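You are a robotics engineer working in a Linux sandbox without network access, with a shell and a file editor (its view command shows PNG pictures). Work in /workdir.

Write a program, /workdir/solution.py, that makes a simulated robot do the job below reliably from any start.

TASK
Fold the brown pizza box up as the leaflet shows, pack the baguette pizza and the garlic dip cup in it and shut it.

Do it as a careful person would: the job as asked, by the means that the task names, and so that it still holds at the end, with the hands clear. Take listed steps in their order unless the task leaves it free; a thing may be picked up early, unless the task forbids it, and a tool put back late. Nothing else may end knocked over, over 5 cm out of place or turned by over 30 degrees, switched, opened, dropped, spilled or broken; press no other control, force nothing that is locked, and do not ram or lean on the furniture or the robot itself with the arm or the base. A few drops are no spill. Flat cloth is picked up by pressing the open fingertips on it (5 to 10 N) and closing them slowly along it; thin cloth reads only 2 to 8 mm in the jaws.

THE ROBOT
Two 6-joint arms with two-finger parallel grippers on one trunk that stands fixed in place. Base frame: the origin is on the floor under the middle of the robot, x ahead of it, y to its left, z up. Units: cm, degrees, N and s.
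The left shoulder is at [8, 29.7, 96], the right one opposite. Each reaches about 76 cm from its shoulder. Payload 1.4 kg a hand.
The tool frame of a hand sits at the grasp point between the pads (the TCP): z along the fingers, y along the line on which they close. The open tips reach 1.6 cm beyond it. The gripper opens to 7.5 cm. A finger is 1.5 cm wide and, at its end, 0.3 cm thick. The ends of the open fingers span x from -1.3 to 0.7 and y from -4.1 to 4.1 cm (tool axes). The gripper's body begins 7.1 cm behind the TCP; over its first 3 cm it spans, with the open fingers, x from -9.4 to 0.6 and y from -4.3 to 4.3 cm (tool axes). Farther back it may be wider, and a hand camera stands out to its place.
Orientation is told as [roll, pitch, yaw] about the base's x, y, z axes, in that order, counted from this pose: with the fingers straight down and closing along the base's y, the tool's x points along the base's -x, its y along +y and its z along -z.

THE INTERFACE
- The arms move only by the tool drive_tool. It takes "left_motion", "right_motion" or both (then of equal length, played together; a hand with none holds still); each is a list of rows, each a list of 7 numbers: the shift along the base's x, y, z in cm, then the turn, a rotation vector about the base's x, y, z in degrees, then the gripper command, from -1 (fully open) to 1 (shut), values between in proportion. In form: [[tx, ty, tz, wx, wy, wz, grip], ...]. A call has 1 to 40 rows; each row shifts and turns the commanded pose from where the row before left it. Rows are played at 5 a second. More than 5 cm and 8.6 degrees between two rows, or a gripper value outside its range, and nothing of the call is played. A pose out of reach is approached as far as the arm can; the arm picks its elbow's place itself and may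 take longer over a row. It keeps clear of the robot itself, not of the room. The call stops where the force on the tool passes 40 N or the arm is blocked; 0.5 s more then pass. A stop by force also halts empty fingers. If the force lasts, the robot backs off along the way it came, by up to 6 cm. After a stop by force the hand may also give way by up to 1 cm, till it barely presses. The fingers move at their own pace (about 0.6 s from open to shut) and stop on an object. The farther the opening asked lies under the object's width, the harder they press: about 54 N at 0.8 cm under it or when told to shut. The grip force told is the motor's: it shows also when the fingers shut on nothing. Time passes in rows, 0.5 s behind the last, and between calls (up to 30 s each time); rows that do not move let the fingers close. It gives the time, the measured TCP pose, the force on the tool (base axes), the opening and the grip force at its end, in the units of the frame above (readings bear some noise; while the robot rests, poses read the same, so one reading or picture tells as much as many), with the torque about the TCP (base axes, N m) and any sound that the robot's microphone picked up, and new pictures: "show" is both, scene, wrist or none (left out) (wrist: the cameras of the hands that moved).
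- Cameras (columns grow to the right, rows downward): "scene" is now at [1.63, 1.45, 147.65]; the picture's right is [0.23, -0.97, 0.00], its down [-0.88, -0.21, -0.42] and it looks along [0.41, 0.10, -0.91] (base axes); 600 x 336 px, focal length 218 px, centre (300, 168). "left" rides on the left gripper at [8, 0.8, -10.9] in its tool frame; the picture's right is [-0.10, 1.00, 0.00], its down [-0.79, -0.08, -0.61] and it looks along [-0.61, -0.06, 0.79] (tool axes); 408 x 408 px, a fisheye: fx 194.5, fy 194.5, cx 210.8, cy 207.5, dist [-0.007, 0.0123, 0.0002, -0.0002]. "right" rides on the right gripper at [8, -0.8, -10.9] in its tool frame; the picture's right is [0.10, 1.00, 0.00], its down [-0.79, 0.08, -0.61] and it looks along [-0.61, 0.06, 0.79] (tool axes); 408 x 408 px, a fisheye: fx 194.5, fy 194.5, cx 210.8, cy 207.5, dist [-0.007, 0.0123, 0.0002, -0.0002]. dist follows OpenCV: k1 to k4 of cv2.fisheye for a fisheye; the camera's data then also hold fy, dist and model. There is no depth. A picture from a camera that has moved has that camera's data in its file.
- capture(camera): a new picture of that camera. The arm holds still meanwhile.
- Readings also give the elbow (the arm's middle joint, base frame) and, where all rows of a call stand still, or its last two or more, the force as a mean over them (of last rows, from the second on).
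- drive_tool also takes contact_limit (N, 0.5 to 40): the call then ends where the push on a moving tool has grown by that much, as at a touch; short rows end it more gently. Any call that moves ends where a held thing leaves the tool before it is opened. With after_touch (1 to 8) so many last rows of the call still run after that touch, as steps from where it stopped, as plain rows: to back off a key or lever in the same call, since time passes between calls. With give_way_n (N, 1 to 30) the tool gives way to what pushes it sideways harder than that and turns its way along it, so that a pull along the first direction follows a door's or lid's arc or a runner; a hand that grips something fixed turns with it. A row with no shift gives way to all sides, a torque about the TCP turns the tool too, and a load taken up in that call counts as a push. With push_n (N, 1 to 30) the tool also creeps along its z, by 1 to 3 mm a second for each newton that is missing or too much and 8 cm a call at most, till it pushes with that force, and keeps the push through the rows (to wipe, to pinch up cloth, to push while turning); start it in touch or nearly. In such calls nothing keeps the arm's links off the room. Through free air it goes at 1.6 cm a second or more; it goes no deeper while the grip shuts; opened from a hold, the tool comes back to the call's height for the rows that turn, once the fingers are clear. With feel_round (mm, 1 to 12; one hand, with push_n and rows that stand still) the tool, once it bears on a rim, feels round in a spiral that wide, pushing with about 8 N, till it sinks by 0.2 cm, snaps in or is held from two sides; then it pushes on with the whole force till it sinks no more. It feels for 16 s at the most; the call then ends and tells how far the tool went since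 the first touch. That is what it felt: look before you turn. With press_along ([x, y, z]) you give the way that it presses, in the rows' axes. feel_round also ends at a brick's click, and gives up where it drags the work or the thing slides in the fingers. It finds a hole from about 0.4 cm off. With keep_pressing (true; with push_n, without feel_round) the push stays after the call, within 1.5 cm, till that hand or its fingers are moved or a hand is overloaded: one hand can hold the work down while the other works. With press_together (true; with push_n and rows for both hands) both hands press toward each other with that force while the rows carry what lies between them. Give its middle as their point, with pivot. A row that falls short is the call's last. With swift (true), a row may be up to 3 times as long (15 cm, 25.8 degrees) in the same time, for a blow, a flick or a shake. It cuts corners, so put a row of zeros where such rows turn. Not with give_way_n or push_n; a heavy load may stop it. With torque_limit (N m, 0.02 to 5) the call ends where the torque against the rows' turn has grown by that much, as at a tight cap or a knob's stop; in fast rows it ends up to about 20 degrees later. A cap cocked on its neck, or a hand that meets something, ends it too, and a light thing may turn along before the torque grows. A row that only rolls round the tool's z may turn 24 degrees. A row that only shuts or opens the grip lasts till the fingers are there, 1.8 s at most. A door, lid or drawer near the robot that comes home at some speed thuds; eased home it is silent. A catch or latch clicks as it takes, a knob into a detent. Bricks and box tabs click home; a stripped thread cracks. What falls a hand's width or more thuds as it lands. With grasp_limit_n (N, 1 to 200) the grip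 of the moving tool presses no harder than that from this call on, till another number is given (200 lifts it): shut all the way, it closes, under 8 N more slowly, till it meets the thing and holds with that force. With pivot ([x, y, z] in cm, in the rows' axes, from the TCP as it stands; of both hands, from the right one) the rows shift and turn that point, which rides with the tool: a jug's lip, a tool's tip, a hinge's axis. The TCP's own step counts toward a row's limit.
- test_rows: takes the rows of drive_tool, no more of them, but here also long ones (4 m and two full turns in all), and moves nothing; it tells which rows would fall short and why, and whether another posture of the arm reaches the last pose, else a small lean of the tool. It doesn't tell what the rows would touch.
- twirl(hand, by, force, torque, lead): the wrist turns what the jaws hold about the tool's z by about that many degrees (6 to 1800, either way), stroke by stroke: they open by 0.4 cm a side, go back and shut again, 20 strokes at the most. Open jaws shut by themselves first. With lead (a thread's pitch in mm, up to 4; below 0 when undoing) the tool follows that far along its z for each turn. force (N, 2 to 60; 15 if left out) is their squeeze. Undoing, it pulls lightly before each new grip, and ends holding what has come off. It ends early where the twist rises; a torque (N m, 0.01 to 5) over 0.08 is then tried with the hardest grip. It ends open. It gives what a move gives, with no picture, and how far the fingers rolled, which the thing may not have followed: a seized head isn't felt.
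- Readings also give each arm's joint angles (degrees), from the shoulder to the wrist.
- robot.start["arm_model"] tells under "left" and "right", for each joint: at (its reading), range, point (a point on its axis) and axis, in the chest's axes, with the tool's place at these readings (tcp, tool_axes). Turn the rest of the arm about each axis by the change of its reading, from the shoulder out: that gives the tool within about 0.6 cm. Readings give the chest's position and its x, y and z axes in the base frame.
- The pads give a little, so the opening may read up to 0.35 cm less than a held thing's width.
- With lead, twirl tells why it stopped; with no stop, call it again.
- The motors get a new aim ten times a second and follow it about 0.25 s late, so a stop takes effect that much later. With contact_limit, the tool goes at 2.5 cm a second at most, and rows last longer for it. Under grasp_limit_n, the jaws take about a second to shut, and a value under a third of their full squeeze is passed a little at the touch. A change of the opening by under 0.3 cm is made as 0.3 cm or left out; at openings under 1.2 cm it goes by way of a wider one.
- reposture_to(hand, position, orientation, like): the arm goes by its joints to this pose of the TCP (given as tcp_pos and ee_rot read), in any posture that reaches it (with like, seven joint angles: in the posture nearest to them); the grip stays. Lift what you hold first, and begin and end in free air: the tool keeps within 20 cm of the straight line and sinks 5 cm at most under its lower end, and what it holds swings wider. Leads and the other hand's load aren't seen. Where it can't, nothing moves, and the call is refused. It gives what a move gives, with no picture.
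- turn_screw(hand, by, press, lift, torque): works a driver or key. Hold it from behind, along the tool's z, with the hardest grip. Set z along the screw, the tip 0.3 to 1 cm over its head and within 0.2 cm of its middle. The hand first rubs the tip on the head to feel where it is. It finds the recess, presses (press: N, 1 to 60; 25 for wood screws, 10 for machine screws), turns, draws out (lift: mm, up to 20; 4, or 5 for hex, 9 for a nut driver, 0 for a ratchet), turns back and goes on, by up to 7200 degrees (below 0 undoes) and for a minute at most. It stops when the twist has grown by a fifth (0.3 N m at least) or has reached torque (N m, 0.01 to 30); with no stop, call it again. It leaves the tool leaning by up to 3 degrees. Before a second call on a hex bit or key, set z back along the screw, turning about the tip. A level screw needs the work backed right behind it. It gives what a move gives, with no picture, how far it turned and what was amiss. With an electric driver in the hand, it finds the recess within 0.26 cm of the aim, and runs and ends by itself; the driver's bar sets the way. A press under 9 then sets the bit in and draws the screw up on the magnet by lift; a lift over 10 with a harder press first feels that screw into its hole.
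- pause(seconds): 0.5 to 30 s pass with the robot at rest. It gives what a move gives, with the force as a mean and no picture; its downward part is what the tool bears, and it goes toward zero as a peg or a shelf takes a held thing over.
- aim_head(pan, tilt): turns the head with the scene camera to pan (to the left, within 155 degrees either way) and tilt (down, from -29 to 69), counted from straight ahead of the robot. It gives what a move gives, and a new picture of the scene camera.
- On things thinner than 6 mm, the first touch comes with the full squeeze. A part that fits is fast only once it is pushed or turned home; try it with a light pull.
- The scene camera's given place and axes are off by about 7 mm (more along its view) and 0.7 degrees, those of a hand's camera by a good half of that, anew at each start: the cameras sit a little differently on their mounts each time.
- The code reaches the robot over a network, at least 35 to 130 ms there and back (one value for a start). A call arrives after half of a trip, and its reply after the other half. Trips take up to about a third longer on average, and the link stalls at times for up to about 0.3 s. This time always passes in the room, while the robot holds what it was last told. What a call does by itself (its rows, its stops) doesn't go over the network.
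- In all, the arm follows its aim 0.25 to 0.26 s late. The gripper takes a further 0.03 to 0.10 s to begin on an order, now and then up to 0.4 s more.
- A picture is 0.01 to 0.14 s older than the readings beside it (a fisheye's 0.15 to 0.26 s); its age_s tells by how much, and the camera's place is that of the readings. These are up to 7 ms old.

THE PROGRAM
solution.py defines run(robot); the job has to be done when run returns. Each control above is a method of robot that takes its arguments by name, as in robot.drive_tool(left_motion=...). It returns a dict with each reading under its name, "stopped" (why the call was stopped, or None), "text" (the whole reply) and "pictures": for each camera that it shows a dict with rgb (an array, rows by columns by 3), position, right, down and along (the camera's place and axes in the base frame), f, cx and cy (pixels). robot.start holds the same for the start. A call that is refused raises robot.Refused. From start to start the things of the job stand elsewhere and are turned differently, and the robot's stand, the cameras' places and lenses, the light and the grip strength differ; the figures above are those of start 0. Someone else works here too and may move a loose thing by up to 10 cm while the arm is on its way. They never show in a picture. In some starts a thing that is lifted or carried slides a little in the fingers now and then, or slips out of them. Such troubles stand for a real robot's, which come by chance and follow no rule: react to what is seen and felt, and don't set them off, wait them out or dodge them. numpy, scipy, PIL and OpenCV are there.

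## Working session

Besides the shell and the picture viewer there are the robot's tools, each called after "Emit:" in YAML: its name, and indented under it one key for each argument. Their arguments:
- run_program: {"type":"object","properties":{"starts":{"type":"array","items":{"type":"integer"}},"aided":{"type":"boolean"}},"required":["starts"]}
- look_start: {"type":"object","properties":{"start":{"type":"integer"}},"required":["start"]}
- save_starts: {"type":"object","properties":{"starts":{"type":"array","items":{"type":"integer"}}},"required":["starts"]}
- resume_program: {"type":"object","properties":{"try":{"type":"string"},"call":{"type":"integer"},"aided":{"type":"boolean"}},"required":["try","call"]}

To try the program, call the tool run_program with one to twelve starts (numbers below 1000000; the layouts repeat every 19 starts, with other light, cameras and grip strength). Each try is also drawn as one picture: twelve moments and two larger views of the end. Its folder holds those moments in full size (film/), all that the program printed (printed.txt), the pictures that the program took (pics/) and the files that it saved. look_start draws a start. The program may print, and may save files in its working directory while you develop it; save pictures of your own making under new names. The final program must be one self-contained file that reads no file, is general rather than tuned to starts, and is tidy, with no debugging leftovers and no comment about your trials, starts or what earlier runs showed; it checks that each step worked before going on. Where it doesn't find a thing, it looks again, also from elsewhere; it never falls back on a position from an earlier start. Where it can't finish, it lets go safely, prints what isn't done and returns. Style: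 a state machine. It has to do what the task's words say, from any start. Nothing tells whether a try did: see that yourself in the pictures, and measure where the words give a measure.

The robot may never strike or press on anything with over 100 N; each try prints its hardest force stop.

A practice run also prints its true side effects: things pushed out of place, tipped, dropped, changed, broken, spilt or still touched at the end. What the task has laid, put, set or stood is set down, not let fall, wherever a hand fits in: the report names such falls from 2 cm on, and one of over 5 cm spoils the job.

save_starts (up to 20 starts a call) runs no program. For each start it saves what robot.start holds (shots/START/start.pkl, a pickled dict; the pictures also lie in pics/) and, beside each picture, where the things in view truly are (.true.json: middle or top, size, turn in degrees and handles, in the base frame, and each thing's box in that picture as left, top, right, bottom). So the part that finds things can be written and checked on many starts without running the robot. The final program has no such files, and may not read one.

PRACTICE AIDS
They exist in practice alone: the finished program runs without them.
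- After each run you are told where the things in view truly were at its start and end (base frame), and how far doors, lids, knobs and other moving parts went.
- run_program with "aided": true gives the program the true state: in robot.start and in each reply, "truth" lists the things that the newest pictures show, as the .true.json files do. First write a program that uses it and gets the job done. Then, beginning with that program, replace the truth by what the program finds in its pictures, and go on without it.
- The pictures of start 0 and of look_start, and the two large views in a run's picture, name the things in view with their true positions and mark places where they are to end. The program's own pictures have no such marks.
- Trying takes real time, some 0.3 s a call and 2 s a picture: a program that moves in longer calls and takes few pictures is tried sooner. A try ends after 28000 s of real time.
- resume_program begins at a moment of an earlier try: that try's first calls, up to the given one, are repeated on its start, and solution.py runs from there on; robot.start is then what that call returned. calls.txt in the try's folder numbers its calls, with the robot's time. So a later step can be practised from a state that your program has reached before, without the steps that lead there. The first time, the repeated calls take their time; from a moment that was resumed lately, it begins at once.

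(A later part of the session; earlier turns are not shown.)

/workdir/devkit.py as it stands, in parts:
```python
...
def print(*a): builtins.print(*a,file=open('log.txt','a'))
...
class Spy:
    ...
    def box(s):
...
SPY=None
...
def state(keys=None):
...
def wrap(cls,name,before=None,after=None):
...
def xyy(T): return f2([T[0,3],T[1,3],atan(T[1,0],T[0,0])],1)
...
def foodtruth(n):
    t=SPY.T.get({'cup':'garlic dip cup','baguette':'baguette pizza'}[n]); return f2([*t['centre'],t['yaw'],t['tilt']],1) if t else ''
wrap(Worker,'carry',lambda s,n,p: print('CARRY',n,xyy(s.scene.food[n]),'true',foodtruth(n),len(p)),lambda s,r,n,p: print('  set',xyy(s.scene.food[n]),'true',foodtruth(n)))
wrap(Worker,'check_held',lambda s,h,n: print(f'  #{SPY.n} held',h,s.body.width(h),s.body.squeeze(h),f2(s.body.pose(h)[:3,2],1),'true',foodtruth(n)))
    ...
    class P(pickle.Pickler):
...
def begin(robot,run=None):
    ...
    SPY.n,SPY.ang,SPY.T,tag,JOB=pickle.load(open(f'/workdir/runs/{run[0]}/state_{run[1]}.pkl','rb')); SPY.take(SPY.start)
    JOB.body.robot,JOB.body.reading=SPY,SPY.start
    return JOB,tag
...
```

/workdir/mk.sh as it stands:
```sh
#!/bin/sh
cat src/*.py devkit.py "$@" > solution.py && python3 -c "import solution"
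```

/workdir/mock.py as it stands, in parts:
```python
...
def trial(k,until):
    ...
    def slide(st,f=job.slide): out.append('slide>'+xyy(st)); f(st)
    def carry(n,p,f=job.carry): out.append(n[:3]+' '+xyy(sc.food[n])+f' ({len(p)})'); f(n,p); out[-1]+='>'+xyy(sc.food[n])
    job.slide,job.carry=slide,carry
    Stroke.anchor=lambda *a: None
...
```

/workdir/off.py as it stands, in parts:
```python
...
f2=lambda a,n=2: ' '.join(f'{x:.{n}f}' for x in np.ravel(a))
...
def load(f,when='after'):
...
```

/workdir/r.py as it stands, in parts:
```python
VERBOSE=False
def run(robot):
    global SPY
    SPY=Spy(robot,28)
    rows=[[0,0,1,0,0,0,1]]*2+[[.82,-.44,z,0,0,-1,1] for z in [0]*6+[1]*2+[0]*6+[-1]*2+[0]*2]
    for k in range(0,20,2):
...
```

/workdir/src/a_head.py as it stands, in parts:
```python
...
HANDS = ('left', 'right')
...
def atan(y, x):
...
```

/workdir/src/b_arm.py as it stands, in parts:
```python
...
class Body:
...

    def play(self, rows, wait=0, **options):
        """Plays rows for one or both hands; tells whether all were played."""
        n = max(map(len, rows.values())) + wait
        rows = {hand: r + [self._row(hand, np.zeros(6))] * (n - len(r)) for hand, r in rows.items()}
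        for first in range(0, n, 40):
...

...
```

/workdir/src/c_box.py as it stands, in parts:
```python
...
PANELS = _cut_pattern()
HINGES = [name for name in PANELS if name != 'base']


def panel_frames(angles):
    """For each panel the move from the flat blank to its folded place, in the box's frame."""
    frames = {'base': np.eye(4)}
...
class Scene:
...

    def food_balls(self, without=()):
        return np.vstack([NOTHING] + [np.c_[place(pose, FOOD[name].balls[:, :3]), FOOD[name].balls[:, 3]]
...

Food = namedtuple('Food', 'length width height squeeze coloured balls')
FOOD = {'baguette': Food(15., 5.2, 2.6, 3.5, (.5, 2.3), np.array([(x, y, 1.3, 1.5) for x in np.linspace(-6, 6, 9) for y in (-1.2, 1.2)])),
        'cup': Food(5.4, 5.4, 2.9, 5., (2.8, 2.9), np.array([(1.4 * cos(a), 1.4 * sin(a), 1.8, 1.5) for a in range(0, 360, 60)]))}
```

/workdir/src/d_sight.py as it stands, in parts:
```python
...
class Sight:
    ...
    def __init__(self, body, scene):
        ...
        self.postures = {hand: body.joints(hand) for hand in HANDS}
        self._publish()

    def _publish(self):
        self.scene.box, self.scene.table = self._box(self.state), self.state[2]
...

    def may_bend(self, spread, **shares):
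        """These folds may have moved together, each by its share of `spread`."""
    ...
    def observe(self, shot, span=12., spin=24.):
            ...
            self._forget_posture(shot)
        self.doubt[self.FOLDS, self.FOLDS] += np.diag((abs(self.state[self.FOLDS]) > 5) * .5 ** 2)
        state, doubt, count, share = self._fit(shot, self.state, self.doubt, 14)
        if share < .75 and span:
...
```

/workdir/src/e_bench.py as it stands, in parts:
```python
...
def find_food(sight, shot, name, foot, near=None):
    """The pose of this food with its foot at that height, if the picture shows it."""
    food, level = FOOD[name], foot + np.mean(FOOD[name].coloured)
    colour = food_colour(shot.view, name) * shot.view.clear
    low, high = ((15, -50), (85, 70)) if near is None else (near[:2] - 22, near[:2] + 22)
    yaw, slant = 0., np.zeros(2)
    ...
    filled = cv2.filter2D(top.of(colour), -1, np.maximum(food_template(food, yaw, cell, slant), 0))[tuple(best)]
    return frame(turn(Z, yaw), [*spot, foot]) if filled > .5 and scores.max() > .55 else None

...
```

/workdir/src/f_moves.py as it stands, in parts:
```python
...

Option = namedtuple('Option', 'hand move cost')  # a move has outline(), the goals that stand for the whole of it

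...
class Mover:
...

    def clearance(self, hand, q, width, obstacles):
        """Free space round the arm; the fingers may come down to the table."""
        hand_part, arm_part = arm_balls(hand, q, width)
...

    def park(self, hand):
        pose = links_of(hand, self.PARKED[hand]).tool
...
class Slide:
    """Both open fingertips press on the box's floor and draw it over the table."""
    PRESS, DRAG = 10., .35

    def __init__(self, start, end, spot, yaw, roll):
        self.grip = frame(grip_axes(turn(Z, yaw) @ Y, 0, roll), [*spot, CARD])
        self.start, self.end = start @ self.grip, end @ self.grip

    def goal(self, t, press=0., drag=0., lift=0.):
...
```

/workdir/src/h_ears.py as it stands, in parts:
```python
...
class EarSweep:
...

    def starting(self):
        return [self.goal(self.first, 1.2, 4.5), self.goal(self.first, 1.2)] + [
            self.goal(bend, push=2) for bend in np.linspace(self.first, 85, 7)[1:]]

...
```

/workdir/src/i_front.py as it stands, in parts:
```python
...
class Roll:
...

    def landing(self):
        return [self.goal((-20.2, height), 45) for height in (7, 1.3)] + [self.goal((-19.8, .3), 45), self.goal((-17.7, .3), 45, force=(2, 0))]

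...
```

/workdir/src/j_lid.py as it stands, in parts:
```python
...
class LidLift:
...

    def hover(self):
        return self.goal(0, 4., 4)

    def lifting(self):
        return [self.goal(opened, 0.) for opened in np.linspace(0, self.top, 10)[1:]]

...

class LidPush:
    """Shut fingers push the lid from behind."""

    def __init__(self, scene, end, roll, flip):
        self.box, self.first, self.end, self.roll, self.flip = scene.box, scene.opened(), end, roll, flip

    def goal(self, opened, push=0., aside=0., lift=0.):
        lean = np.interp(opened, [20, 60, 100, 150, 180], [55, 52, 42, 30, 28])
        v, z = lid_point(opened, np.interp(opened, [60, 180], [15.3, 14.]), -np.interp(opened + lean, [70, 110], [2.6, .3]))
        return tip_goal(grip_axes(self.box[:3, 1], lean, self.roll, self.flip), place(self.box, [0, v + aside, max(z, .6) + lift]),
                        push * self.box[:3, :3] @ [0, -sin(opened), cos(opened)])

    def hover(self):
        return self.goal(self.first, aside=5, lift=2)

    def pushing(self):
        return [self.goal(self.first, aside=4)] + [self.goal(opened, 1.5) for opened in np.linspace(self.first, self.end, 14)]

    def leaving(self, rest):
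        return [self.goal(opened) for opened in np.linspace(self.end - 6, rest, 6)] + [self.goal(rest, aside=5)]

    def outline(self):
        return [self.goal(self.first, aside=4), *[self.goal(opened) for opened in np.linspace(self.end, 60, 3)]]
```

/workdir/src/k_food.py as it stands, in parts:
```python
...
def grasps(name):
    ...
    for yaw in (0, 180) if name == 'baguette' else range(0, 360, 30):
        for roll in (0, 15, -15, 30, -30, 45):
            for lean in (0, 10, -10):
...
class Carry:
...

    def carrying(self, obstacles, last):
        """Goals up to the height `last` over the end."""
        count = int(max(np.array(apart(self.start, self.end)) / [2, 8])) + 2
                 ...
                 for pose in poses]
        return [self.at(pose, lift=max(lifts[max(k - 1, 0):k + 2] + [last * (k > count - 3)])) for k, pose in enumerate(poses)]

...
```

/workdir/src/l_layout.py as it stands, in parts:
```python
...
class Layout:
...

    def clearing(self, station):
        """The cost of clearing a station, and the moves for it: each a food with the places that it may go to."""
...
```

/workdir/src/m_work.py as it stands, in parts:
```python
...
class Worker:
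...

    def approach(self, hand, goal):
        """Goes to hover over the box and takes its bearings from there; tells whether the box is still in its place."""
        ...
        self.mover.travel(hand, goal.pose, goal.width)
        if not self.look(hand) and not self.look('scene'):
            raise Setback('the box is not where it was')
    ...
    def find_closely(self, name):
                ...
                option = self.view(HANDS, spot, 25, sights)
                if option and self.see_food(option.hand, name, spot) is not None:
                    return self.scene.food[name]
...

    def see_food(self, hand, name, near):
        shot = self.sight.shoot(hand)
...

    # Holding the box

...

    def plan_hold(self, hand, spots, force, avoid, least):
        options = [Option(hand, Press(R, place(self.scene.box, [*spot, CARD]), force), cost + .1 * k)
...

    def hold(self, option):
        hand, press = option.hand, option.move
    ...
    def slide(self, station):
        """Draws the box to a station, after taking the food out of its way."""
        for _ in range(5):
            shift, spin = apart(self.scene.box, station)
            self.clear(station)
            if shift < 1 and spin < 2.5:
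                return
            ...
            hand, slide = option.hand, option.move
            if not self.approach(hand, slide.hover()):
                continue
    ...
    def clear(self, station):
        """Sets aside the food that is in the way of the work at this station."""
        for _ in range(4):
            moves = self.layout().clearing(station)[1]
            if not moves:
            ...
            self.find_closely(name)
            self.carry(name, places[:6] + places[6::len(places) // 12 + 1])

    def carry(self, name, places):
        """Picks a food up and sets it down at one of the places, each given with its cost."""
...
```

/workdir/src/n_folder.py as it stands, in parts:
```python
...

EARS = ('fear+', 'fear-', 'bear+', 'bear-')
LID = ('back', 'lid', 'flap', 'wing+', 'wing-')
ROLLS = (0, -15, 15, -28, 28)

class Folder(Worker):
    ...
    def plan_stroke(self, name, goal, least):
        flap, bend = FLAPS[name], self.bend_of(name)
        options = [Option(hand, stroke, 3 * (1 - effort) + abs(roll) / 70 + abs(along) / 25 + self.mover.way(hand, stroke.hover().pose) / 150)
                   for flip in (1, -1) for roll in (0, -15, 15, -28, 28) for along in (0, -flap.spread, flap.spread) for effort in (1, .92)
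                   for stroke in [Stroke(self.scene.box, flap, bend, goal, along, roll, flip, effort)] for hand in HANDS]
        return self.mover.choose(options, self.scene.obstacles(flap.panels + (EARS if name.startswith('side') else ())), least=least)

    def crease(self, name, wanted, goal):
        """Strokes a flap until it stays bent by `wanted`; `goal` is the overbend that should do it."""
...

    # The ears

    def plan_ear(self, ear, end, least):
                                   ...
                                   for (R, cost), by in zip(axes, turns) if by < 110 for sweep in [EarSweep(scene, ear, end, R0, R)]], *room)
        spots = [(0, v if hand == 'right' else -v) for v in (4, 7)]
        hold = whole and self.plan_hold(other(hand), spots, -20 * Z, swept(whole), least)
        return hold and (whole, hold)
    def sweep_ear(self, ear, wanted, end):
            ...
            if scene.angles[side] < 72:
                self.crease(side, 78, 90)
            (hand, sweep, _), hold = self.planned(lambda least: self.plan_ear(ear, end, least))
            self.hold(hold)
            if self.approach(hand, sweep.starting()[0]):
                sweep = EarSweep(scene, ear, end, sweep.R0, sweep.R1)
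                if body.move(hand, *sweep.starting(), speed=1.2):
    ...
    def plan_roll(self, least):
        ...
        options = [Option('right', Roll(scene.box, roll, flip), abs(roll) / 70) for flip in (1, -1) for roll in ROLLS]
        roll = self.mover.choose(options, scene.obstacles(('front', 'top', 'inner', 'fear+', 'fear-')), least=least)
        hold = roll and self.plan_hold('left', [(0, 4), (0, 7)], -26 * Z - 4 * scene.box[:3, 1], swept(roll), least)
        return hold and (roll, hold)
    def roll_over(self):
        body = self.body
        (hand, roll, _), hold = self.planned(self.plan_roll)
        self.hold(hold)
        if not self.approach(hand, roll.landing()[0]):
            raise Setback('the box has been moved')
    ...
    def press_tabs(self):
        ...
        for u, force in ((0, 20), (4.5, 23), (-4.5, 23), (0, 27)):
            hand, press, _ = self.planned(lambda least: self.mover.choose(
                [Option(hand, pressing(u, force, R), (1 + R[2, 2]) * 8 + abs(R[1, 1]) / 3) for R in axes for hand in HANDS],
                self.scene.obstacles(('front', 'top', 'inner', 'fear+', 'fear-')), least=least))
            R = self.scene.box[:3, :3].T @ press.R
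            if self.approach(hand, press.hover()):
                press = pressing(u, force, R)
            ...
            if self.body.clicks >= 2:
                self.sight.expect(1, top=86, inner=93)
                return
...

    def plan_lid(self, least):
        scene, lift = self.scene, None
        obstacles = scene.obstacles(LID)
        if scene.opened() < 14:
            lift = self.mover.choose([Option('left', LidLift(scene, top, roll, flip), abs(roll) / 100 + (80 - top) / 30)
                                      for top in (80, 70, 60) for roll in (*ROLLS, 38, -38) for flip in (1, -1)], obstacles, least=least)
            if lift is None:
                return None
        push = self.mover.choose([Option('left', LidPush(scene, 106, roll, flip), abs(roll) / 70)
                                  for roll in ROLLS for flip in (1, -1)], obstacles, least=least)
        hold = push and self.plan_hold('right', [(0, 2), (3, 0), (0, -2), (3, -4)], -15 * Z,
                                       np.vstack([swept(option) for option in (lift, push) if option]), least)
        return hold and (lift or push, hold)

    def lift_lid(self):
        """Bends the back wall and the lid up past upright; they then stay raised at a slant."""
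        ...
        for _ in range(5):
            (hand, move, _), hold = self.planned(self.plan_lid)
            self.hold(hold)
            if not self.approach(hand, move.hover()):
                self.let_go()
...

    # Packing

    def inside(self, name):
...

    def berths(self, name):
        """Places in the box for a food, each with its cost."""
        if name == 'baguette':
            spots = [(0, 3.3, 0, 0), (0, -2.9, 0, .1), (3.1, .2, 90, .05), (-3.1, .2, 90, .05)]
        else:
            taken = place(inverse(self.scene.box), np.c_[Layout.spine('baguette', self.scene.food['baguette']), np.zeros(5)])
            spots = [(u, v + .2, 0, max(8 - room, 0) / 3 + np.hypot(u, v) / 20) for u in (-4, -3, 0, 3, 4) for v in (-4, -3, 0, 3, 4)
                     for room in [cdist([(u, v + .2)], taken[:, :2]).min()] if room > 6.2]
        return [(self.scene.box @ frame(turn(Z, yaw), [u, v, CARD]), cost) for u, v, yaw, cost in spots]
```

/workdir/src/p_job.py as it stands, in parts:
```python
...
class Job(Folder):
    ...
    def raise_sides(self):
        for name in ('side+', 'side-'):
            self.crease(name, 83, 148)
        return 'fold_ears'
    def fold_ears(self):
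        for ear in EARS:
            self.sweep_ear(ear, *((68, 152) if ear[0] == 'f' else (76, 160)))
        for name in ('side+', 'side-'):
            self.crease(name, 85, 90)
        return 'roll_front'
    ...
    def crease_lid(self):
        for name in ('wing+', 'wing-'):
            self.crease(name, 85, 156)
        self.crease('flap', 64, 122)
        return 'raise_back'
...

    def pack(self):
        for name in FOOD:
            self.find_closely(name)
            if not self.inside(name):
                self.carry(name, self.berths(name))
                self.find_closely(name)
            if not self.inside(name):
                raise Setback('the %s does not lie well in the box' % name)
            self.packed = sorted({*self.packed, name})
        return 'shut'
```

```bash
cd /workdir && mkdir -p old/src2 && cp src/* old/src2/ && python3 - <<'E'
import re
def sub(f,a,b,n=1):
    s=open('src/'+f).read(); assert s.count(a)>=1,(f,a); open('src/'+f,'w').write(s.replace(a,b) if n==0 else s.replace(a,b,n))
def cut(f,a,b,new):
    s=open('src/'+f).read(); i=s.index(a); j=s.index(b,i) if b else len(s); open('src/'+f,'w').write(s[:i]+new+s[j:])
open('ed.py','w').write('''def sub(f,a,b,n=1):
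    s=open('src/'+f).read(); assert s.count(a)>=1,(f,a); open('src/'+f,'w').write(s.replace(a,b) if n==0 else s.replace(a,b,n))
def cut(f,a,b,new):
    s=open('src/'+f).read(); i=s.index(a); j=s.index(b,i) if b else len(s); open('src/'+f,'w').write(s[:i]+new+s[j:])
''')
sub('b_arm.py','''**options)


    def aim_head''','''**options)

    def aim_head''')
# box
sub('c_box.py',"HINGES = [name for name in PANELS if name != 'base']\n","""HINGES = [name for name in PANELS if name != 'base']
EARS = ('fear+', 'fear-', 'bear+', 'bear-')
FRONT = ('front', 'top', 'inner', 'fear+', 'fear-')
LID = ('back', 'lid', 'flap', 'wing+', 'wing-')
""")
sub('c_box.py','''    def food_balls(''','''    def lid_balls(self, *openings):
        """Spheres over the lid as it stands when opened by each of these angles."""
        points = np.vstack([place(frames[name], SCATTER[name][::2]) for opened in openings for name in LID[1:]
                            for frames in [panel_frames({**self.angles, 'back': min(opened, 90), 'lid': max(opened - 90, 0)})]])
        return np.c_[place(self.box, points), np.full(len(points), .3)]

    def food_balls(''')
sub('c_box.py',"height squeeze coloured","height grip coloured")
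sub('c_box.py',"2.6, 3.5, (","2.6, 4.3, (")
sub('c_box.py',"2.9, 5., (","2.9, 4.8, (")
# sight
sub('d_sight.py',"        self._publish()\n\n    def _publish","        self.locked = set()\n        self._publish()\n\n    def _publish")
sub('d_sight.py','''    def may_bend(''','''    def lock(self, **angles):
        """These folds are held at these angles for good."""
        self.locked |= set(angles)
        self.expect(.3, **angles)

    def may_bend(''')
sub('d_sight.py',"        self.doubt[self.FOLDS, self.FOLDS] += np.diag((abs(self.state[self.FOLDS]) > 5) * .5 ** 2)\n",
"""        creeping = [abs(angle) > 5 and name not in self.locked for name, angle in self.scene.angles.items()]
        self.doubt[self.FOLDS, self.FOLDS] += np.diag(creeping) * .5 ** 2
""")
# bench
sub('e_bench.py','''if the picture shows it."""''','''if the picture shows it; it is turned most like the pose `near`."""''')
sub('e_bench.py',"(near[:2] - 22, near[:2] + 22)","(near[:2, 3] - 22, near[:2, 3] + 22)")
sub('e_bench.py',"    return frame(turn(Z, yaw), [*spot, foot]) if","""    if near is not None:
        before = atan(near[1, 0], near[0, 0])
        yaw = before + ((yaw - before + 90) % 180 - 90) * (food.length > food.width)
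    return frame(turn(Z, yaw), [*spot, foot]) if""")
# moves
sub('f_moves.py','''    def park(self, hand):''','''    def make_way(self, option):
        """Parks the other arm if it is idle and near to what this move takes up."""
        idle = other(option.hand)
        if idle not in self.busy and gap(swept(option), self.body.balls(idle)) < 5:
            self.park(idle)

    def park(self, hand):''')
sub('f_moves.py',"PRESS, DRAG = 10., .35","PRESS, DRAG = 17., .33")
sub('f_moves.py',"# a move has outline(), the goals that stand for the whole of it","# a move starts from hover(); outline() has goals that stand for all of it")
sub('f_moves.py',"""        self.start, self.end = start @ self.grip, end @ self.grip
""","""        lag = np.clip(step_between(start, end)[5], -3, 3)
        self.start, self.end = start @ self.grip, end @ self.grip @ frame(turn(self.grip[2, :3], lag), 0 * Z)
""")
sub('h_ears.py','''    def starting(self):
        return [self.goal(self.first, 1.2, 4.5), self.goal(self.first, 1.2)] + [
            self.goal(bend, push=2) for bend in np.linspace(self.first, 85, 7)[1:]]''','''    def hover(self):
        return self.goal(self.first, 1.2, 4.5)

    def starting(self):
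        return [self.hover(), self.goal(self.first, 1.2)] + [self.goal(bend, push=2) for bend in np.linspace(self.first, 85, 7)[1:]]''')
sub('i_front.py','''    def landing(self):
        return [self.goal((-20.2, height), 45) for height in (7, 1.3)] + [self.goal((-19.8, .3), 45), self.goal((-17.7, .3), 45, force=(2, 0))]''',
'''    def hover(self):
        return self.goal((-20.2, 7), 45)

    def landing(self):
        return [self.hover(), self.goal((-20.2, 1.3), 45), self.goal((-19.8, .3), 45), self.goal((-17.7, .3), 45, force=(2, 0))]''')
s=open('src/i_front.py').read(); open('src/i_front.py','w').write(s.rstrip('\n')+'\n')
cut('j_lid.py','class LidPush',None,'''class LidPush:
    """Shut fingers push the lid from behind, `u` off its middle."""
    ALONG = 14.

    def __init__(self, scene, end, u, roll, flip):
        self.box, self.first, self.end, self.u, self.roll, self.flip = scene.box, scene.opened(), end, u, roll, flip

    def goal(self, opened, push=0., aside=0., lift=0.):
        lean = np.interp(opened, [20, 60, 100, 160], [55, 52, 42, 26])
        v, z = lid_point(opened, np.interp(opened, [60, 160], [15.3, self.ALONG]), -np.interp(opened + lean, [70, 110], [2.6, .3]))
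        return tip_goal(grip_axes(self.box[:3, 1], lean, self.roll, self.flip), place(self.box, [self.u, v + aside, max(z, .6) + lift]),
                        push * self.box[:3, :3] @ [0, -sin(opened), cos(opened)])

    def hover(self):
        return self.goal(self.first, aside=5, lift=2)

    def pushing(self):
        steps = int((self.end - self.first) / 6) + 3
        return [self.goal(self.first, aside=4)] + [self.goal(opened, 1.5) for opened in np.linspace(self.first, self.end, steps)]

    def leaving(self, rest):
        return [self.goal(opened) for opened in np.linspace(self.end - 6, rest, 6)] + [self.goal(rest, aside=5)]

    def outline(self):
        return [self.goal(self.first, aside=4), *[self.goal(opened) for opened in np.linspace(self.end, 60, 4)]]


class LidShut(LidPush):
    """Pushes the lid until it is ajar. The rear fingertip then keeps it down, while the front one
    reaches over its edge, bends the flap in and leads it behind the front wall.
    """
    AJAR, ENTERED, LED = 160., 173., -7.8  # the lid's angles, and the v at which the fingertip leads the flap down

    def __init__(self, scene, u, roll, flip):
        super().__init__(scene, self.AJAR, u, roll, flip)

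    def straddle(self, opened, front, pull=0., press=1.5, lift=0.):
        """The rear fingertip on the lid and the front one at (v, z) = `front`."""
        rear = lid_point(opened, self.ALONG, -.3)
        span = front - rear
        R = grip_axes(self.box[:3, 1], atan(span[1], -span[0]), self.roll, self.flip)
        middle, at = (place(self.box, [self.u, *point]) + lift * Z for point in (rear + span / 2, rear))
        return Goal(frame(R, middle - TIP * R[:, 2]), np.linalg.norm(span), pull * self.box[:3, 1] - press * Z, at)

    def reaching(self):
        along = [self.straddle(self.AJAR, lid_point(self.AJAR, self.ALONG + width, -.3 - .1 * width)) for width in np.arange(.8, 6.5, .8)]
        return along + [self.straddle(self.AJAR, lid_point(self.AJAR, 20.3, depth)) for depth in (0, 1, 1.9)]

    def leading(self, opened):
        return np.array([self.LED, lid_point(opened, 18.13, 0)[1] - 2])

    def bending(self):
        first, last = lid_point(self.AJAR, 20.3, 1.9), self.leading(165)
        return [self.straddle(self.AJAR + 5 * t, first + t * (last - first), 2.5 * t) for t in np.linspace(0, 1, 7)[1:]]

    def entering(self):
        return [self.straddle(opened, self.leading(opened), 2.5) for opened in np.linspace(165, self.ENTERED, 5)[1:]]

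    def pressing(self, press=10., lift=0.):
        return self.straddle(180, np.array([-9.9, 5.9]), 0, press, lift)

    def closing(self):
        return [self.straddle(174, np.array([-8.6, 5.3]), 1.5), self.straddle(175, np.array([-9.5, 5.8])), self.pressing(3), self.pressing()]

    def outline(self):
        return super().outline() + [self.reaching()[-1], self.entering()[-1], self.pressing()]
''')
# food
sub('k_food.py',"(0, 15, -15, 30, -30, 45)","(0, 15, -15, 30, 45)")
sub('k_food.py','''obstacles, last):
        """Goals up to the height `last` over the end."""''','''obstacles):
        """Goals up to a place over the end."""''')
sub('k_food.py',"max(lifts[max(k - 1, 0):k + 2] + [last * (k > count - 3)])","max(lifts[max(k - 1, 0):k + 2])")
sub('l_layout.py','''    def clearing(self''','''    def nearer(self, name):
        """Free places within easy reach for a food, each with its cost."""
        poses, spines, margins = self.spots[name]
        margins = np.minimum(margins, self.outside(self.own, self.scene.box, spines).min(1) - 5)
        for each in self.loose:
            spine = self.spine(each, self.scene.food[each])
            margins = np.minimum(margins, np.linalg.norm(spines[:, :, None] - spine, axis=-1).min((1, 2)) - 6.8 * (each != name))
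        costs = abs(poses[:, 0, 3] - 42) / 15 + np.linalg.norm(poses[:, :2, 3] - self.scene.food[name][:2, 3], axis=1) / 60
        return [(poses[k], costs[k]) for k in np.argsort(costs) if margins[k] > 1.2]

    def clearing(self''')
# work
cut('m_work.py','    def approach(','        if not self.look(hand) and','''    def approach(self, option):
        """Goes to hover over the box and takes its bearings from there; tells whether the box is still in its place."""
        before, hand, goal = self.scene.box, option.hand, option.move.hover()
        self.mover.make_way(option)
        self.mover.travel(hand, goal.pose, goal.width)
''')
sub('m_work.py',"self.see_food(option.hand, name, spot) is not None","self.see_food(option.hand, name) is not None")
cut('m_work.py','    def see_food(','    # Holding the box','''    def see_food(self, hand, name, held=False):
        """Looks for a food round its last known pose."""
        scene, shot = self.scene, self.sight.shoot(hand)
        self.sight.observe(shot, span=0)
        near = scene.food[name]
        inside = abs((inverse(scene.box) @ near)[:2, 3]).max() < 9
        pose = find_food(self.sight, shot, name, near[2, 3] if held else scene.table + CARD * inside, near)
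        if pose is not None:
            scene.food[name] = pose
        return pose

''')
cut('m_work.py','    def plan_hold(','    def hold(','''    def plan_hold(self, hand, spots, force, obstacles, least):
        options = [Option(hand, Press(R, place(self.scene.box, spot), force), cost + .1 * k)
                   for k, spot in enumerate(spots) for R, cost in free_axes(self.own_side(hand), (20, 35, 48))]
        return self.mover.choose(options, np.vstack(obstacles), least=least)

''')
sub('m_work.py',"for _ in range(5):\n            shift, spin","for _ in range(4):\n            shift, spin")
sub('m_work.py',"shift < 1 and spin < 2.5","shift < 1.2 and spin < 3.5")
sub('m_work.py',"self.approach(hand, slide.hover())","self.approach(option)")
sub('m_work.py',"self.carry(name, places[:6] + places[6::len(places) // 12 + 1])","self.bring(name, places)")
cut('m_work.py','    def carry(',None,'''    def plan_carry(self, name, places):
        """The best way to take a food to one of the places, each given with its cost."""
        scene, start = self.scene, self.scene.food[name]
        snug = np.vstack([scene.box_balls(), scene.food_balls([name])])
        ends = [(end, cost + apart(start, end)[1] / 400) for pose, cost in places[:12] + places[12::len(places) // 12 + 1]
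                for yaw in range(0, 360, 180 if name == 'baguette' else 30) for end in [pose @ frame(turn(Z, yaw), 0 * Z)]]
        options = [Option(hand, Carry(name, start, end, grasp), cost + extra) for hand in HANDS for grasp, cost in grasps(name)
                   if self.mover.ease(hand, [Goal(start @ grasp, OPEN)], scene.clutter, 0, snug) > 0 for end, extra in ends]
        return self.mover.choose(options, scene.clutter, snug)

    def bring(self, name, places):
        """Carries a food to one of the places or, if no one grip does for that, nearer."""
        option = self.plan_carry(name, places) or self.plan_carry(name, self.layout().nearer(name))
        if option is None:
            raise Setback('no way to carry the ' + name)
        self.mover.make_way(option)
        self.pick(option.hand, name, option.move)
        self.put(option.hand, name, option.move)

    def pick(self, hand, name, carry):
        self.mover.travel(hand, carry.hover().pose, OPEN)
        seen = self.see_food(hand, name)
        if seen is None or apart(carry.start, seen)[0] > 2 or apart(carry.start, seen)[1] > 12:
            raise Setback('the %s has been moved' % name)
        carry.start = seen
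        self.body.move(hand, carry.hover(), carry.at(seen, OPEN, 2.5))
        if not self.body.move(hand, carry.taking(), speed=.8, wait=1):
            raise Setback('the fingers do not get round the ' + name)
        self.body.move(hand, Goal(width=carry.food.grip), wait=9, grasp_limit_n=5)
        self.check_held(hand, name)

    def put(self, hand, name, carry):
        scene, body = self.scene, self.body
        del scene.food[name]
        if not body.move(hand, *carry.carrying(scene.obstacles()), speed=1.5, spin=6, wait=2):
            self.check_held(hand, name)
            carry = Carry(name, body.pose(hand) @ inverse(carry.grasp), carry.start, carry.grasp)  # back to where it lay
            body.move(hand, *carry.carrying(scene.obstacles()), speed=1.5, spin=6, wait=2)
        self.check_held(hand, name)
        scene.food[name] = held = body.pose(hand) @ inverse(carry.grasp)
        seen = self.see_food(hand, name, held=True)  # it may have slid in the fingers
        if seen is not None and apart(held, seen)[0] < 4:
            carry.grasp = inverse(seen) @ body.pose(hand)
        body.move(hand, carry.at(carry.end, lift=held[2, 3] - carry.end[2, 3]), carry.setting(), speed=.8, wait=2)
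        body.move(hand, *carry.leaving(), wait=1)
        scene.food[name] = carry.end
        self.see_food(hand, name)

    def check_held(self, hand, name):
        if self.body.squeeze(hand) < 1.2 or self.body.width(hand) > FOOD[name].width + .3:
            raise Setback('the %s is not in the fingers' % name)
''')
# folder
sub('n_folder.py',"EARS = ('fear+', 'fear-', 'bear+', 'bear-')\nLID = ('back', 'lid', 'flap', 'wing+', 'wing-')\n","")
sub('n_folder.py',"3 * (1 - effort) + abs","3 * (1 - effort) + abs")
sub('n_folder.py',"        flap, bend = FLAPS[name], self.bend_of(name)\n","        flap, bend = FLAPS[name], self.bend_of(name)\n        needed = .6 if bend > 65 and goal < 100 else 1\n")
sub('n_folder.py',"along, roll, flip, effort)] for hand","along, roll, flip, needed * effort)] for hand")
sub('n_folder.py',"for roll in (0, -15, 15, -28, 28) for along","for roll in ROLLS for along")
cut('n_folder.py','    def crease(','    # The ears','''    def stroke(self, name, goal):
        """One stroke towards the overbend `goal`; gives the bend that it aimed at."""
        flap, body = FLAPS[name], self.body
        option = self.planned(lambda least: self.plan_stroke(name, goal, least))
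        if not self.approach(option):
            return 0
        hand, stroke = option.hand, Stroke(self.scene.box, flap, option.move.bend, goal, *option.move.choices)
        body.move(hand, stroke.hover(), stroke.landing()[0], speed=2.5)
        down = body.move(hand, *stroke.landing()[1:], speed=.6, wait=1)
        stroke.anchor(body.pose(hand), body.width(hand))
        if down and body.move(hand, *stroke.taking(), speed=.6, wait=4, grasp_limit_n=8):
            if stroke.bend < 30 and body.squeeze(hand) > 4:
                stroke.feel(body.pose(hand), body.width(hand))
            body.move(hand, *stroke.bending(), speed=1.3, spin=3.5, wait=25 if stroke.end > 135 else 3, grasp_limit_n=stroke.squeeze)
        body.move(hand, *stroke.leaving(), wait=1)
        self.sight.box_may_move(.3, 1)
        self.sight.expect(max(stroke.gain() / 2, 5), **{flap.panels[-1]: stroke.bend + .8 * stroke.gain()})
        for ear in EARS if name.startswith('side') and stroke.end > 100 else ():
            self.sight.may_bend(3 * (ear[-1] == name[-1]), **{ear: 1})
        self.inspect(flap.panels[-1], hands=[hand])
        return stroke.end

    def crease(self, name, wanted, goal):
        """Strokes a flap until it stays bent by `wanted`; `goal` is the overbend that should do it."""
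        for _ in range(14):
            self.inspect(FLAPS[name].panels[-1])
            before = self.bend_of(name)
            if before >= wanted:
                return
            if self.stroke(name, goal) >= goal and self.bend_of(name) > min(before + 2, wanted - 8):
                goal = min(goal + (wanted + 2 - self.bend_of(name)) / .58, 168)
        raise Setback('the %s does not stay bent' % name)

    def straighten(self, side):
        """Brings a side upright again that the work on its ears has pushed out."""
        for least in (84, 81, 79):
            self.inspect(side)
            if self.bend_of(side) < least:
                self.stroke(side, 92)

''')
sub('n_folder.py','''        spots = [(0, v if hand == 'right' else -v) for v in (4, 7)]
        hold = whole and self.plan_hold(other(hand), spots, -20 * Z, swept(whole), least)''','''        spots = [(0, v if hand == 'right' else -v, CARD) for v in (4, 7)]
        hold = whole and self.plan_hold(other(hand), spots, -20 * Z, [scene.obstacles(), swept(whole)], least)''')
sub('n_folder.py',"                self.crease(side, 78, 90)\n            (hand, sweep, _), hold","                self.straighten(side)\n            option, hold")
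sub('n_folder.py','''            if self.approach(hand, sweep.starting()[0]):
                sweep = EarSweep(scene, ear, end, sweep.R0, sweep.R1)''','''            if self.approach(option):
                hand, sweep = option.hand, EarSweep(scene, ear, end, option.move.R0, option.move.R1)''')
sub('n_folder.py',"('front', 'top', 'inner', 'fear+', 'fear-')","FRONT",0)
sub('n_folder.py',"[(0, 4), (0, 7)], -26 * Z - 4 * scene.box[:3, 1], swept(roll), least)","[(0, 4, CARD), (0, 7, CARD)], -26 * Z - 4 * scene.box[:3, 1],\n                                       [scene.obstacles(), swept(roll)], least)")
sub('n_folder.py','''        (hand, roll, _), hold = self.planned(self.plan_roll)
        self.hold(hold)
        if not self.approach(hand, roll.landing()[0]):''','''        option, hold = self.planned(self.plan_roll)
        hand, roll = option.hand, option.move
        self.hold(hold)
        if not self.approach(option):''')
sub('n_folder.py',"hand, press, _ = self.planned(lambda","option = self.planned(lambda")
sub('n_folder.py','''            R = self.scene.box[:3, :3].T @ press.R
            if self.approach(hand, press.hover()):''','''            hand, R = option.hand, self.scene.box[:3, :3].T @ option.move.R
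            if self.approach(option):''')
sub('n_folder.py',"self.sight.expect(1, top=86, inner=93)","self.sight.lock(**dict(zip(FRONT + ('side+', 'side-'), (89.4, 86, 93, 89.5, 89.5, 89, 89))))")
cut('n_folder.py','    def plan_lid(','    def lift_lid(','''    def plan_lid(self, least):
        scene, lift = self.scene, None
        obstacles = scene.obstacles(LID)
        if scene.opened() < 14:
            lift = self.mover.choose([Option('left', LidLift(scene, top, roll, flip), abs(roll) / 100 + (80 - top) / 30)
                                      for top in (80, 70, 60) for roll in (*ROLLS, 38, -38) for flip in (1, -1)], obstacles, least=least)
            if lift is None:
                return None
        push = self.mover.choose([Option('left', LidPush(scene, 106, u, roll, flip), abs(roll) / 70 + abs(u) / 20)
                                  for u in (0, 3, -3) for roll in ROLLS for flip in (1, -1)], obstacles, least=least)
        hold = push and self.plan_hold('right', [(0, -2, CARD), (3, -2, CARD), (0, -4, CARD), (3, -4.5, CARD)], -20 * Z,
                                       [scene.obstacles(), scene.lid_balls(90, 100, 110), swept(lift or push), swept(push)], least)
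        return hold and self.plan_shut(least) and (lift or push, hold)

''')
sub('n_folder.py','''            (hand, move, _), hold = self.planned(self.plan_lid)
            self.hold(hold)
            if not self.approach(hand, move.hover()):''','''            option, hold = self.planned(self.plan_lid)
            hand, move = option.hand, option.move
            self.hold(hold)
            if not self.approach(option):''')
sub('n_folder.py','''    # Packing
''','''    # Shutting

    def plan_shut(self, least):
        scene = self.scene
        for u, flip in ((-3, 1), (3, -1), (-3, -1), (3, 1)):
            shut = self.mover.choose([Option('left', LidShut(scene, u, roll, flip), abs(roll) / 70) for roll in ROLLS],
                                     np.vstack([scene.food_balls(), scene.clutter]), least=least)
            hold = shut and self.plan_hold('right', [(-share * u, -9.25, 4.65) for share in (1.5, 2)], -12 * Z,
                                           [scene.obstacles(FRONT), scene.lid_balls(130, 145, 160), swept(shut)], least)
            if hold:
                return shut, hold
        return None

    def shut_lid(self):
        body = self.body
        option, hold = self.planned(self.plan_shut)
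        hand, shut = option.hand, option.move
        self.hold(hold)
        if not self.approach(option):
            raise Setback('the box has been moved')
        shut.box = self.scene.box
        body.move(hand, *shut.pushing(), spin=5, wait=3)
        body.move(hand, *shut.reaching(), speed=1, spin=4, wait=1, grasp_limit_n=12)
        body.move(hand, *shut.bending(), speed=1, spin=4, wait=2)
        body.move(hand, *shut.entering(), speed=1, spin=4, wait=2)
        body.move(hand, *shut.closing(), speed=.6, spin=4, wait=45)
        body.move(hand, shut.pressing(0), shut.pressing(0, 1.5), speed=.4)
        body.move(hand, shut.pressing(0, 6), wait=1)
        self.let_go()

    # Packing
''')
cut('n_folder.py','    def berths(',None,'''    def berths(self, name):
        """Places in the box for a food, each with its cost. The baguette has most room aslant, off the middle."""
        if name == 'baguette':
            spots = [(*(side * np.clip(room, 0, 3) * [1 if yaw > 90 else -1, 1]), yaw, .8 * max(-room.min(), 0))
                     for yaw in (0, 22, 45, 68, 90, 112, 135, 158) for side in (1, -1)
                     for room in [4.4 - 4.9 * abs(np.array([cos(yaw), sin(yaw)]))]]
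        else:
            taken = place(inverse(self.scene.box), np.c_[Layout.spine('baguette', self.scene.food['baguette']), np.zeros(5)])
            spots = [(u, v, 0, max(7.8 - room, 0) / 3 + np.hypot(u, v) / 20) for u in np.linspace(-4.3, 4.3, 5) for v in np.linspace(-4.3, 4.3, 5)
                     for room in [cdist([(u, v + .4)], taken[:, :2]).min()] if room > 6.1]
        return [(self.scene.box @ frame(turn(Z, yaw), [u, v + .4, CARD]), cost) for u, v, yaw, cost in sorted(spots, key=lambda spot: spot[3])]
''')
# job
sub('p_job.py',"self.crease(name, 83, 148)","self.crease(name, 84.5, 152)")
sub('p_job.py',"(68, 152) if ear[0] == 'f' else (76, 160)","(70, 143) if ear[0] == 'f' else (76, 150)")
sub('p_job.py',"self.crease(name, 85, 90)","self.straighten(name)")
sub('p_job.py',"self.crease(name, 85, 156)","self.crease(name, 86, 154)")
sub('p_job.py',"self.crease('flap', 64, 122)","self.crease('flap', 61, 122)")
cut('p_job.py','    def pack(',None,'''    def pack(self):
        for name in FOOD:
            for _ in range(4):
                self.find_closely(name)
                if self.inside(name):
                    break
                self.bring(name, self.berths(name))
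            else:
                raise Setback('the %s does not lie well in the box' % name)
            self.packed = sorted({*self.packed, name})
        return 'shut'

    def shut(self):
        self.shut_lid()
        return 'done'
''')
s=open('devkit.py').read()
s=s.replace("""wrap(Worker,'carry',lambda s,n,p: print('CARRY',n,xyy(s.scene.food[n]),'true',foodtruth(n),len(p)),lambda s,r,n,p: print('  set',xyy(s.scene.food[n]),'true',foodtruth(n)))""",
"""wrap(Worker,'pick',lambda s,h,n,c: print('CARRY',h,n,xyy(c.start),'->',xyy(c.end),'true',foodtruth(n)))
wrap(Worker,'see_food',None,lambda s,r,h,n,**k: print(f'  #{SPY.n} food',n,k or '',r is not None and xyy(r),'true',foodtruth(n)))""")
s=s.replace("JOB.body.robot,JOB.body.reading=SPY,SPY.start","JOB.body.robot,JOB.body.reading=SPY,SPY.start; vars(JOB.sight).setdefault('locked',set())")
s+="""wrap(Folder,'sweep_ear',None,lambda s,r,e,*a: print('EAR',e,state()))
"""
open('devkit.py','w').write(s)
s=open('mock.py').read()
s=s.replace("""    def carry(n,p,f=job.carry): out.append(n[:3]+' '+xyy(sc.food[n])+f' ({len(p)})'); f(n,p); out[-1]+='>'+xyy(sc.food[n])
    job.slide,job.carry=slide,carry""","""    def carry(n,p,f=job.bring): out.append(n[:3]+' '+xyy(sc.food[n])+f' ({len(p)})'); f(n,p); out[-1]+='>'+xyy(sc.food[n])
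    job.slide,job.bring=slide,carry""")
open('mock.py','w').write(s)
E
./mk.sh r.py && time ./M done
```

```text
0: edge 24.0 -17.5 | slide>40 15 2 | bag 43 -3 -5 (273)>55 -9 30 | SETBACK in raise_back: the arms cannot reach for the next move [270 calls 928s cpu 45s]
2: edge 20.0 -18.5 | slide>40 15 2 | bag 30 -2 -38 (2)>28 -10 -60 | SETBACK in raise_back: the arms cannot reach for the next move [269 calls 937s cpu 61s]
4: edge 24.5 -12.5 | slide>40 15 2 | bag 41 -1 18 (17)>56 -9 0 | SETBACK in raise_back: the arms cannot reach for the next move [271 calls 946s cpu 57s]
6: edge 25.0 -17.0 | slide>40 17 2 | bag 37 -10 50 (2)>54 -6 60 | SETBACK in raise_back: the arms cannot reach for the next move [269 calls 934s cpu 57s]
8: edge 24.0 -31.0 | slide>40 15 2 | SETBACK in raise_back: the arms cannot reach for the next move [260 calls 920s cpu 15s]
10: edge 20.0 -50.0 | slide>40 15 2 | SETBACK in raise_back: the arms cannot reach for the next move [262 calls 910s cpu 60s]
12: edge 35.0 -16.5 | slide>44 15 2 | bag 47 -7 -160 (61)>44 -11 -150 | bag 44 -11 -150 (61)>46 -11 150 | bag 46 -11 150 (61)>44 -11 150 | bag 44 -11 150 (61)>46 -11 150 | bag 46 -11 150 (60)>49 -13 180 | bag 49 -13 180 (60)>44 -12 180 | bag 44 -12 180 (60)>46
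14: edge 29.5 -26.5 | slide>40 15 2 | SETBACK in raise_back: the arms cannot reach for the next move [260 calls 909s cpu 22s]
16: edge 20.0 -17.0 | slide>39 19 -2 | SETBACK in raise_back: the arms cannot reach for the next move [267 calls 936s cpu 54s]
18: edge 34.5 -22.5 | slide>43 17 -2 | SETBACK in raise_back: the arms cannot reach for the next move [263 calls 922s cpu 38s]
1: edge 31.5 -20.5 | slide>41 19 2 | SETBACK in raise_back: the arms cannot reach for the next move [261 calls 911s cpu 51s]
3: edge 20.0 -22.5 | slide>40 17 2 | SETBACK in raise_back: the arms cannot reach for the next move [261 calls 913s cpu 55s]
5: edge 30.5 -18.0 | slide>40 15 2 | bag 44 -8 144 (24)>56 -13 180 | SETBACK in raise_back: the arms cannot reach for the next move [269 calls 919s cpu 48s]
7: edge 19.0 -16.5 | slide>40 17 2 | bag 39 -3 3 (107)>28 -8 -60 | SETBACK in raise_back: the arms cannot reach for the next move [269 calls 934s cpu 54s]
9: edge 24.0 -22.0 | slide>40 15 2 | bag 38 -13 -17 (52)>38 -17 0 | SETBACK in raise_back: the arms cannot reach for the next move [269 calls 916s cpu 24s]
11: edge 24.0 -22.5 | slide>40 15 2 | bag 41 -14 107 (370)>43 -18 180 | SETBACK in raise_back: the arms cannot reach for the next move [269 calls 924s cpu 64s]
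13: edge 31.0 -22.5 | slide>40 15 2 | bag 40 -16 109 (71)>42 -18 180 | SETBACK in raise_back: the arms cannot reach for the next move [270 calls 949s cpu 68s]
15: edge 23.0 -17.0 | slide>39 15 2 | bag 29 -8 -141 (21)>55 -14 180 | cup 46 -5 0 (18)>28 -10 0 | slide>38 15 6 | SETBACK in raise_back: the arms cannot reach for the next move [282 calls 957s cpu 49s]
17: edge 23.0 -23.0 | slide>40 15 2 | bag 34 -10 177 (76)>34 -18 180 | slide>40 17 2 | SETBACK in raise_back: the arms cannot reach for the next move [276 calls 967s cpu 65s]
real	8m5.856s
user	15m14.715s
sys	0m1.639s
```

```bash
cd /workdir && cat >> off.py <<'E'
def state(f):
    import builtins; builtins.CLASSES=globals()
    n,ang,T,tag,job=pickle.load(open(f,'rb')); job.body.reading=R.start; vars(job.sight).setdefault('locked',set()); return job
def why(job,hand,goals,obstacles):
    arm=job.body.arms[hand]; out=[]
    for g in goals:
        free=arm.command(g.pose); loaded=free if g.force is None else arm.command(g.pose,g.force,g.at); q=joints_of(hand,g.pose)
        hp,ap=arm_balls(hand,q,g.width); B=np.vstack([hp,ap]); bulky=B[B[:,3]>1]
        out.append(f'[L{min(leeway(free),leeway(loaded)):.0f} b{abs(loaded-free).max():.0f} o{gap(B,obstacles):.1f} t{(bulky[:,2]-bulky[:,3]).min()-job.scene.table:.1f}]')
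    return ' '.join(out)
E
cat > t.py <<'E'
exec(open('off.py').read())
job=state('runs/061_start0/state_464.pkl'); sc=job.scene; sc.box=frame(turn(Z,2),[40,15,74.1]); sc.angles.update(back=35,lid=3)
ob=np.vstack([sc.food_balls(),sc.clutter])
for u,flip in ((-3, 1), (3, -1), (-3, -1), (3, 1)):
  for roll in (0,-15,15):
    m=LidShut(sc,u,roll,flip); print(u,flip,roll,why(job,'left',m.outline(),ob))
m=LidShut(sc,-3,0,1)
for g in m.reaching()[::3]+m.bending()[::2]+m.entering()[::3]+m.closing(): P=inverse(sc.box)@g.pose; print(f2(P[:3,3],1),f2(atan(-P[1,2],-P[2,2]),0),f2(g.width,1))
print(job.plan_shut(0.))
E
python3 t.py
```

```text
-3 1 0 [L-14 b0 o8.8 t12.0] [L51 b0 o17.5 t14.2] [L37 b0 o23.2 t17.3] [L18 b0 o25.2 t17.3] [L-1 b0 o21.5 t17.3] [L32 b1 o18.2 t15.5] [L9 b2 o13.0 t9.3] [L49 b2 o14.8 t10.3]
-3 1 -15 [L4 b0 o9.2 t12.2] [L50 b0 o20.3 t14.2] [L53 b0 o25.2 t17.3] [L40 b0 o29.5 t17.3] [L18 b0 o22.1 t17.3] [L50 b0 o18.9 t15.4] [L27 b2 o14.4 t9.2] [L57 b2 o17.7 t10.2]
-3 1 15 [L-38 b0 o9.1 t10.1] [L29 b0 o14.7 t12.4] [L15 b0 o20.3 t17.3] [L-2 b0 o20.3 t17.3] [L-18 b0 o21.5 t16.8] [L12 b1 o15.4 t13.5] [L-12 b2 o10.1 t7.5] [L28 b6 o12.1 t8.4]
3 -1 0 [L-9 b0 o8.6 t11.8] [L-41 b0 o16.8 t14.2] [L-53 b0 o21.1 t17.3] [L-46 b0 o24.3 t17.3] [L-18 b0 o21.3 t17.3] [L-27 b0 o16.3 t15.5] [L-15 b2 o13.5 t9.3] [L-30 b3 o14.8 t10.3]
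3 -1 -15 [L-10 b0 o9.1 t10.9] [L-31 b0 o17.1 t12.4] [L-40 b0 o21.3 t17.3] [L-61 b0 o26.1 t17.3] [L-28 b0 o22.4 t16.8] [L-24 b1 o16.5 t13.5] [L-16 b2 o14.9 t7.5] [L-25 b6 o15.3 t8.4]
3 -1 15 [L-33 b0 o8.6 t11.4] [L-51 b0 o14.5 t14.2] [L-59 b0 o20.2 t17.3] [L-36 b0 o20.6 t17.3] [L-19 b0 o19.2 t17.3] [L-32 b0 o15.8 t15.4] [L-16 b1 o12.0 t9.2] [L-37 b3 o11.3 t10.2]
-3 -1 0 [L-4 b0 o8.3 t11.5] [L-36 b0 o20.7 t14.2] [L-51 b0 o25.6 t17.3] [L-43 b0 o29.7 t17.3] [L-13 b0 o20.7 t17.3] [L-21 b0 o19.2 t15.5] [L-10 b2 o16.0 t9.3] [L-25 b3 o18.0 t10.3]
-3 -1 -15 [L-2 b0 o8.6 t10.9] [L-26 b0 o22.6 t12.4] [L-37 b0 o26.0 t17.3] [L-57 b0 o30.1 t17.3] [L-19 b0 o21.3 t16.8] [L-16 b1 o19.5 t13.5] [L-8 b2 o18.4 t7.5] [L-18 b6 o18.4 t8.4]
-3 -1 15 [L-19 b0 o8.3 t11.3] [L-47 b0 o16.8 t14.2] [L-60 b0 o23.3 t17.3] [L-34 b0 o26.1 t17.3] [L-12 b0 o20.5 t17.3] [L-27 b0 o18.1 t15.4] [L-12 b1 o13.3 t9.2] [L-33 b2 o14.1 t10.2]
3 1 0 [L-32 b0 o9.5 t12.2] [L43 b0 o13.8 t14.2] [L30 b0 o20.2 t17.3] [L12 b0 o19.8 t17.3] [L-8 b0 o21.4 t17.3] [L23 b1 o14.7 t15.5] [L-7 b2 o11.0 t9.3] [L40 b3 o10.4 t10.3]
3 1 -15 [L-0 b0 o9.8 t12.2] [L65 b0 o16.3 t14.2] [L55 b0 o20.7 t17.3] [L39 b0 o25.5 t17.3] [L18 b0 o22.9 t17.3] [L45 b0 o16.2 t15.4] [L22 b2 o12.3 t9.2] [L61 b3 o13.2 t10.2]
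3 1 15 [L-39 b0 o11.1 t10.0] [L16 b0 o11.0 t12.4] [L3 b0 o14.7 t17.3] [L-14 b0 o14.8 t17.3] [L-40 b0 o16.7 t16.7] [L-8 b1 o11.9 t13.4] [L-22 b2 o10.2 t7.1] [L13 b6 o7.6 t8.4]
-3.0 -3.2 11.2 26 0.8
-3.0 -4.3 11.7 26 3.2
-3.0 -5.3 12.2 26 5.6
-3.0 -6.5 11.6 8 6.4
-3.0 -6.7 10.9 -1 6.2
-3.0 -6.5 10.3 -6 5.3
-3.0 -6.4 9.6 -13 4.5
-3.0 -6.5 8.7 -20 4.0
-3.0 -6.8 7.0 -27 3.9
-3.0 -6.8 7.3 -12 4.4
-3.0 -7.0 7.5 -2 5.1
-3.0 -6.9 6.9 12 5.6
-3.0 -6.9 6.9 12 5.6
None
```

```bash
cd /workdir && python3 - <<'E'
exec(open('ed.py').read())
sub('j_lid.py','''`u` off its middle."""''','''`u` off its middle; the hand's roll changes on the way."""''')
sub('j_lid.py',"def __init__(self, scene, end, u, roll, flip):\n        self.box, self.first, self.end, self.u, self.roll, self.flip = scene.box, scene.opened(), end, u, roll, flip",
"def __init__(self, scene, end, u, rolls, flip):\n        self.box, self.first, self.end, self.u, self.rolls, self.flip = scene.box, scene.opened(), end, u, rolls, flip")
sub('j_lid.py','''        return tip_goal(grip_axes(self.box[:3, 1], lean, self.roll, self.flip), place(self.box, [self.u, v + aside, max(z, .6) + lift]),
                        push *''','''        R = grip_axes(self.box[:3, 1], lean, np.interp(opened, [45, 120], self.rolls), self.flip)
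        return tip_goal(R, place(self.box, [self.u, v + aside, max(z, .6) + lift]), push *''')
sub('j_lid.py',"def __init__(self, scene, u, roll, flip):\n        super().__init__(scene, self.AJAR, u, roll, flip)","def __init__(self, scene, u, rolls, flip):\n        super().__init__(scene, self.AJAR, u, rolls, flip)")
sub('j_lid.py',"-span[0]), self.roll, self.flip)","-span[0]), self.rolls[1], self.flip)")
sub('j_lid.py',"    ALONG = 14.\n","    ALONG = 14.\n    ROLLS = [((first, last), abs(first) / 120 + abs(last) / 70) for first in (-15, -28, -42) for last in (0, -12, -24)]\n")
sub('n_folder.py','''LidPush(scene, 106, u, roll, flip), abs(roll) / 70 + abs(u) / 20)
                                  for u in (0, 3, -3) for roll in ROLLS for flip in (1, -1)]''','''LidPush(scene, 106, u, rolls, 1), cost + abs(u) / 20)
                                  for u in (0, 3, -3) for rolls, cost in LidPush.ROLLS]''')
sub('n_folder.py',"for u, flip in ((-3, 1), (3, -1), (-3, -1), (3, 1)):","for u in (-3, 3):")
sub('n_folder.py',"LidShut(scene, u, roll, flip), abs(roll) / 70) for roll in ROLLS]","LidShut(scene, u, rolls, 1), cost) for rolls, cost in LidPush.ROLLS]")
E
cat > t.py <<'E'
exec(open('off.py').read())
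job=state('runs/061_start0/state_464.pkl'); sc=job.scene; 
for x,y,yaw in ((40,15,2),(37,16,-8),(44,15,2),(43,19,10),(36,4,-4),(36,15,6)):
  sc.box=frame(turn(Z,yaw),[x,y,74.1]); print('--',x,y,yaw)
  for back in (0,15,35):
    sc.angles.update(back=back,lid=3*(back>0)); p=job.plan_lid(0.); print(back,p and (type(p[0].move).__name__,getattr(p[0].move,'rolls',0),f2(place(inverse(sc.box),p[1].move.point),0)))
  p=job.plan_shut(0.)
  if p:
    m,h=p[0].move,p[1].move; print(m.u,m.rolls,why(job,'left',m.outline(),sc.clutter)); print(f2(place(inverse(sc.box),h.point),1),f2(h.R.T,1),why(job,'right',h.outline(),swept(p[0])))
E
time python3 t.py
```

```text
-- 40 15 2
0 None
15 None
35 None
-- 37 16 -8
0 None
15 None
35 None
-- 44 15 2
0 None
15 None
35 None
-- 43 19 10
0 None
15 None
35 None
-- 36 4 -4
0 None
15 None
35 None
-- 36 15 6
0 ('LidLift', 0, '3 -2 0')
15 None
35 None
real	0m17.269s
user	0m17.354s
sys	0m0.071s
```

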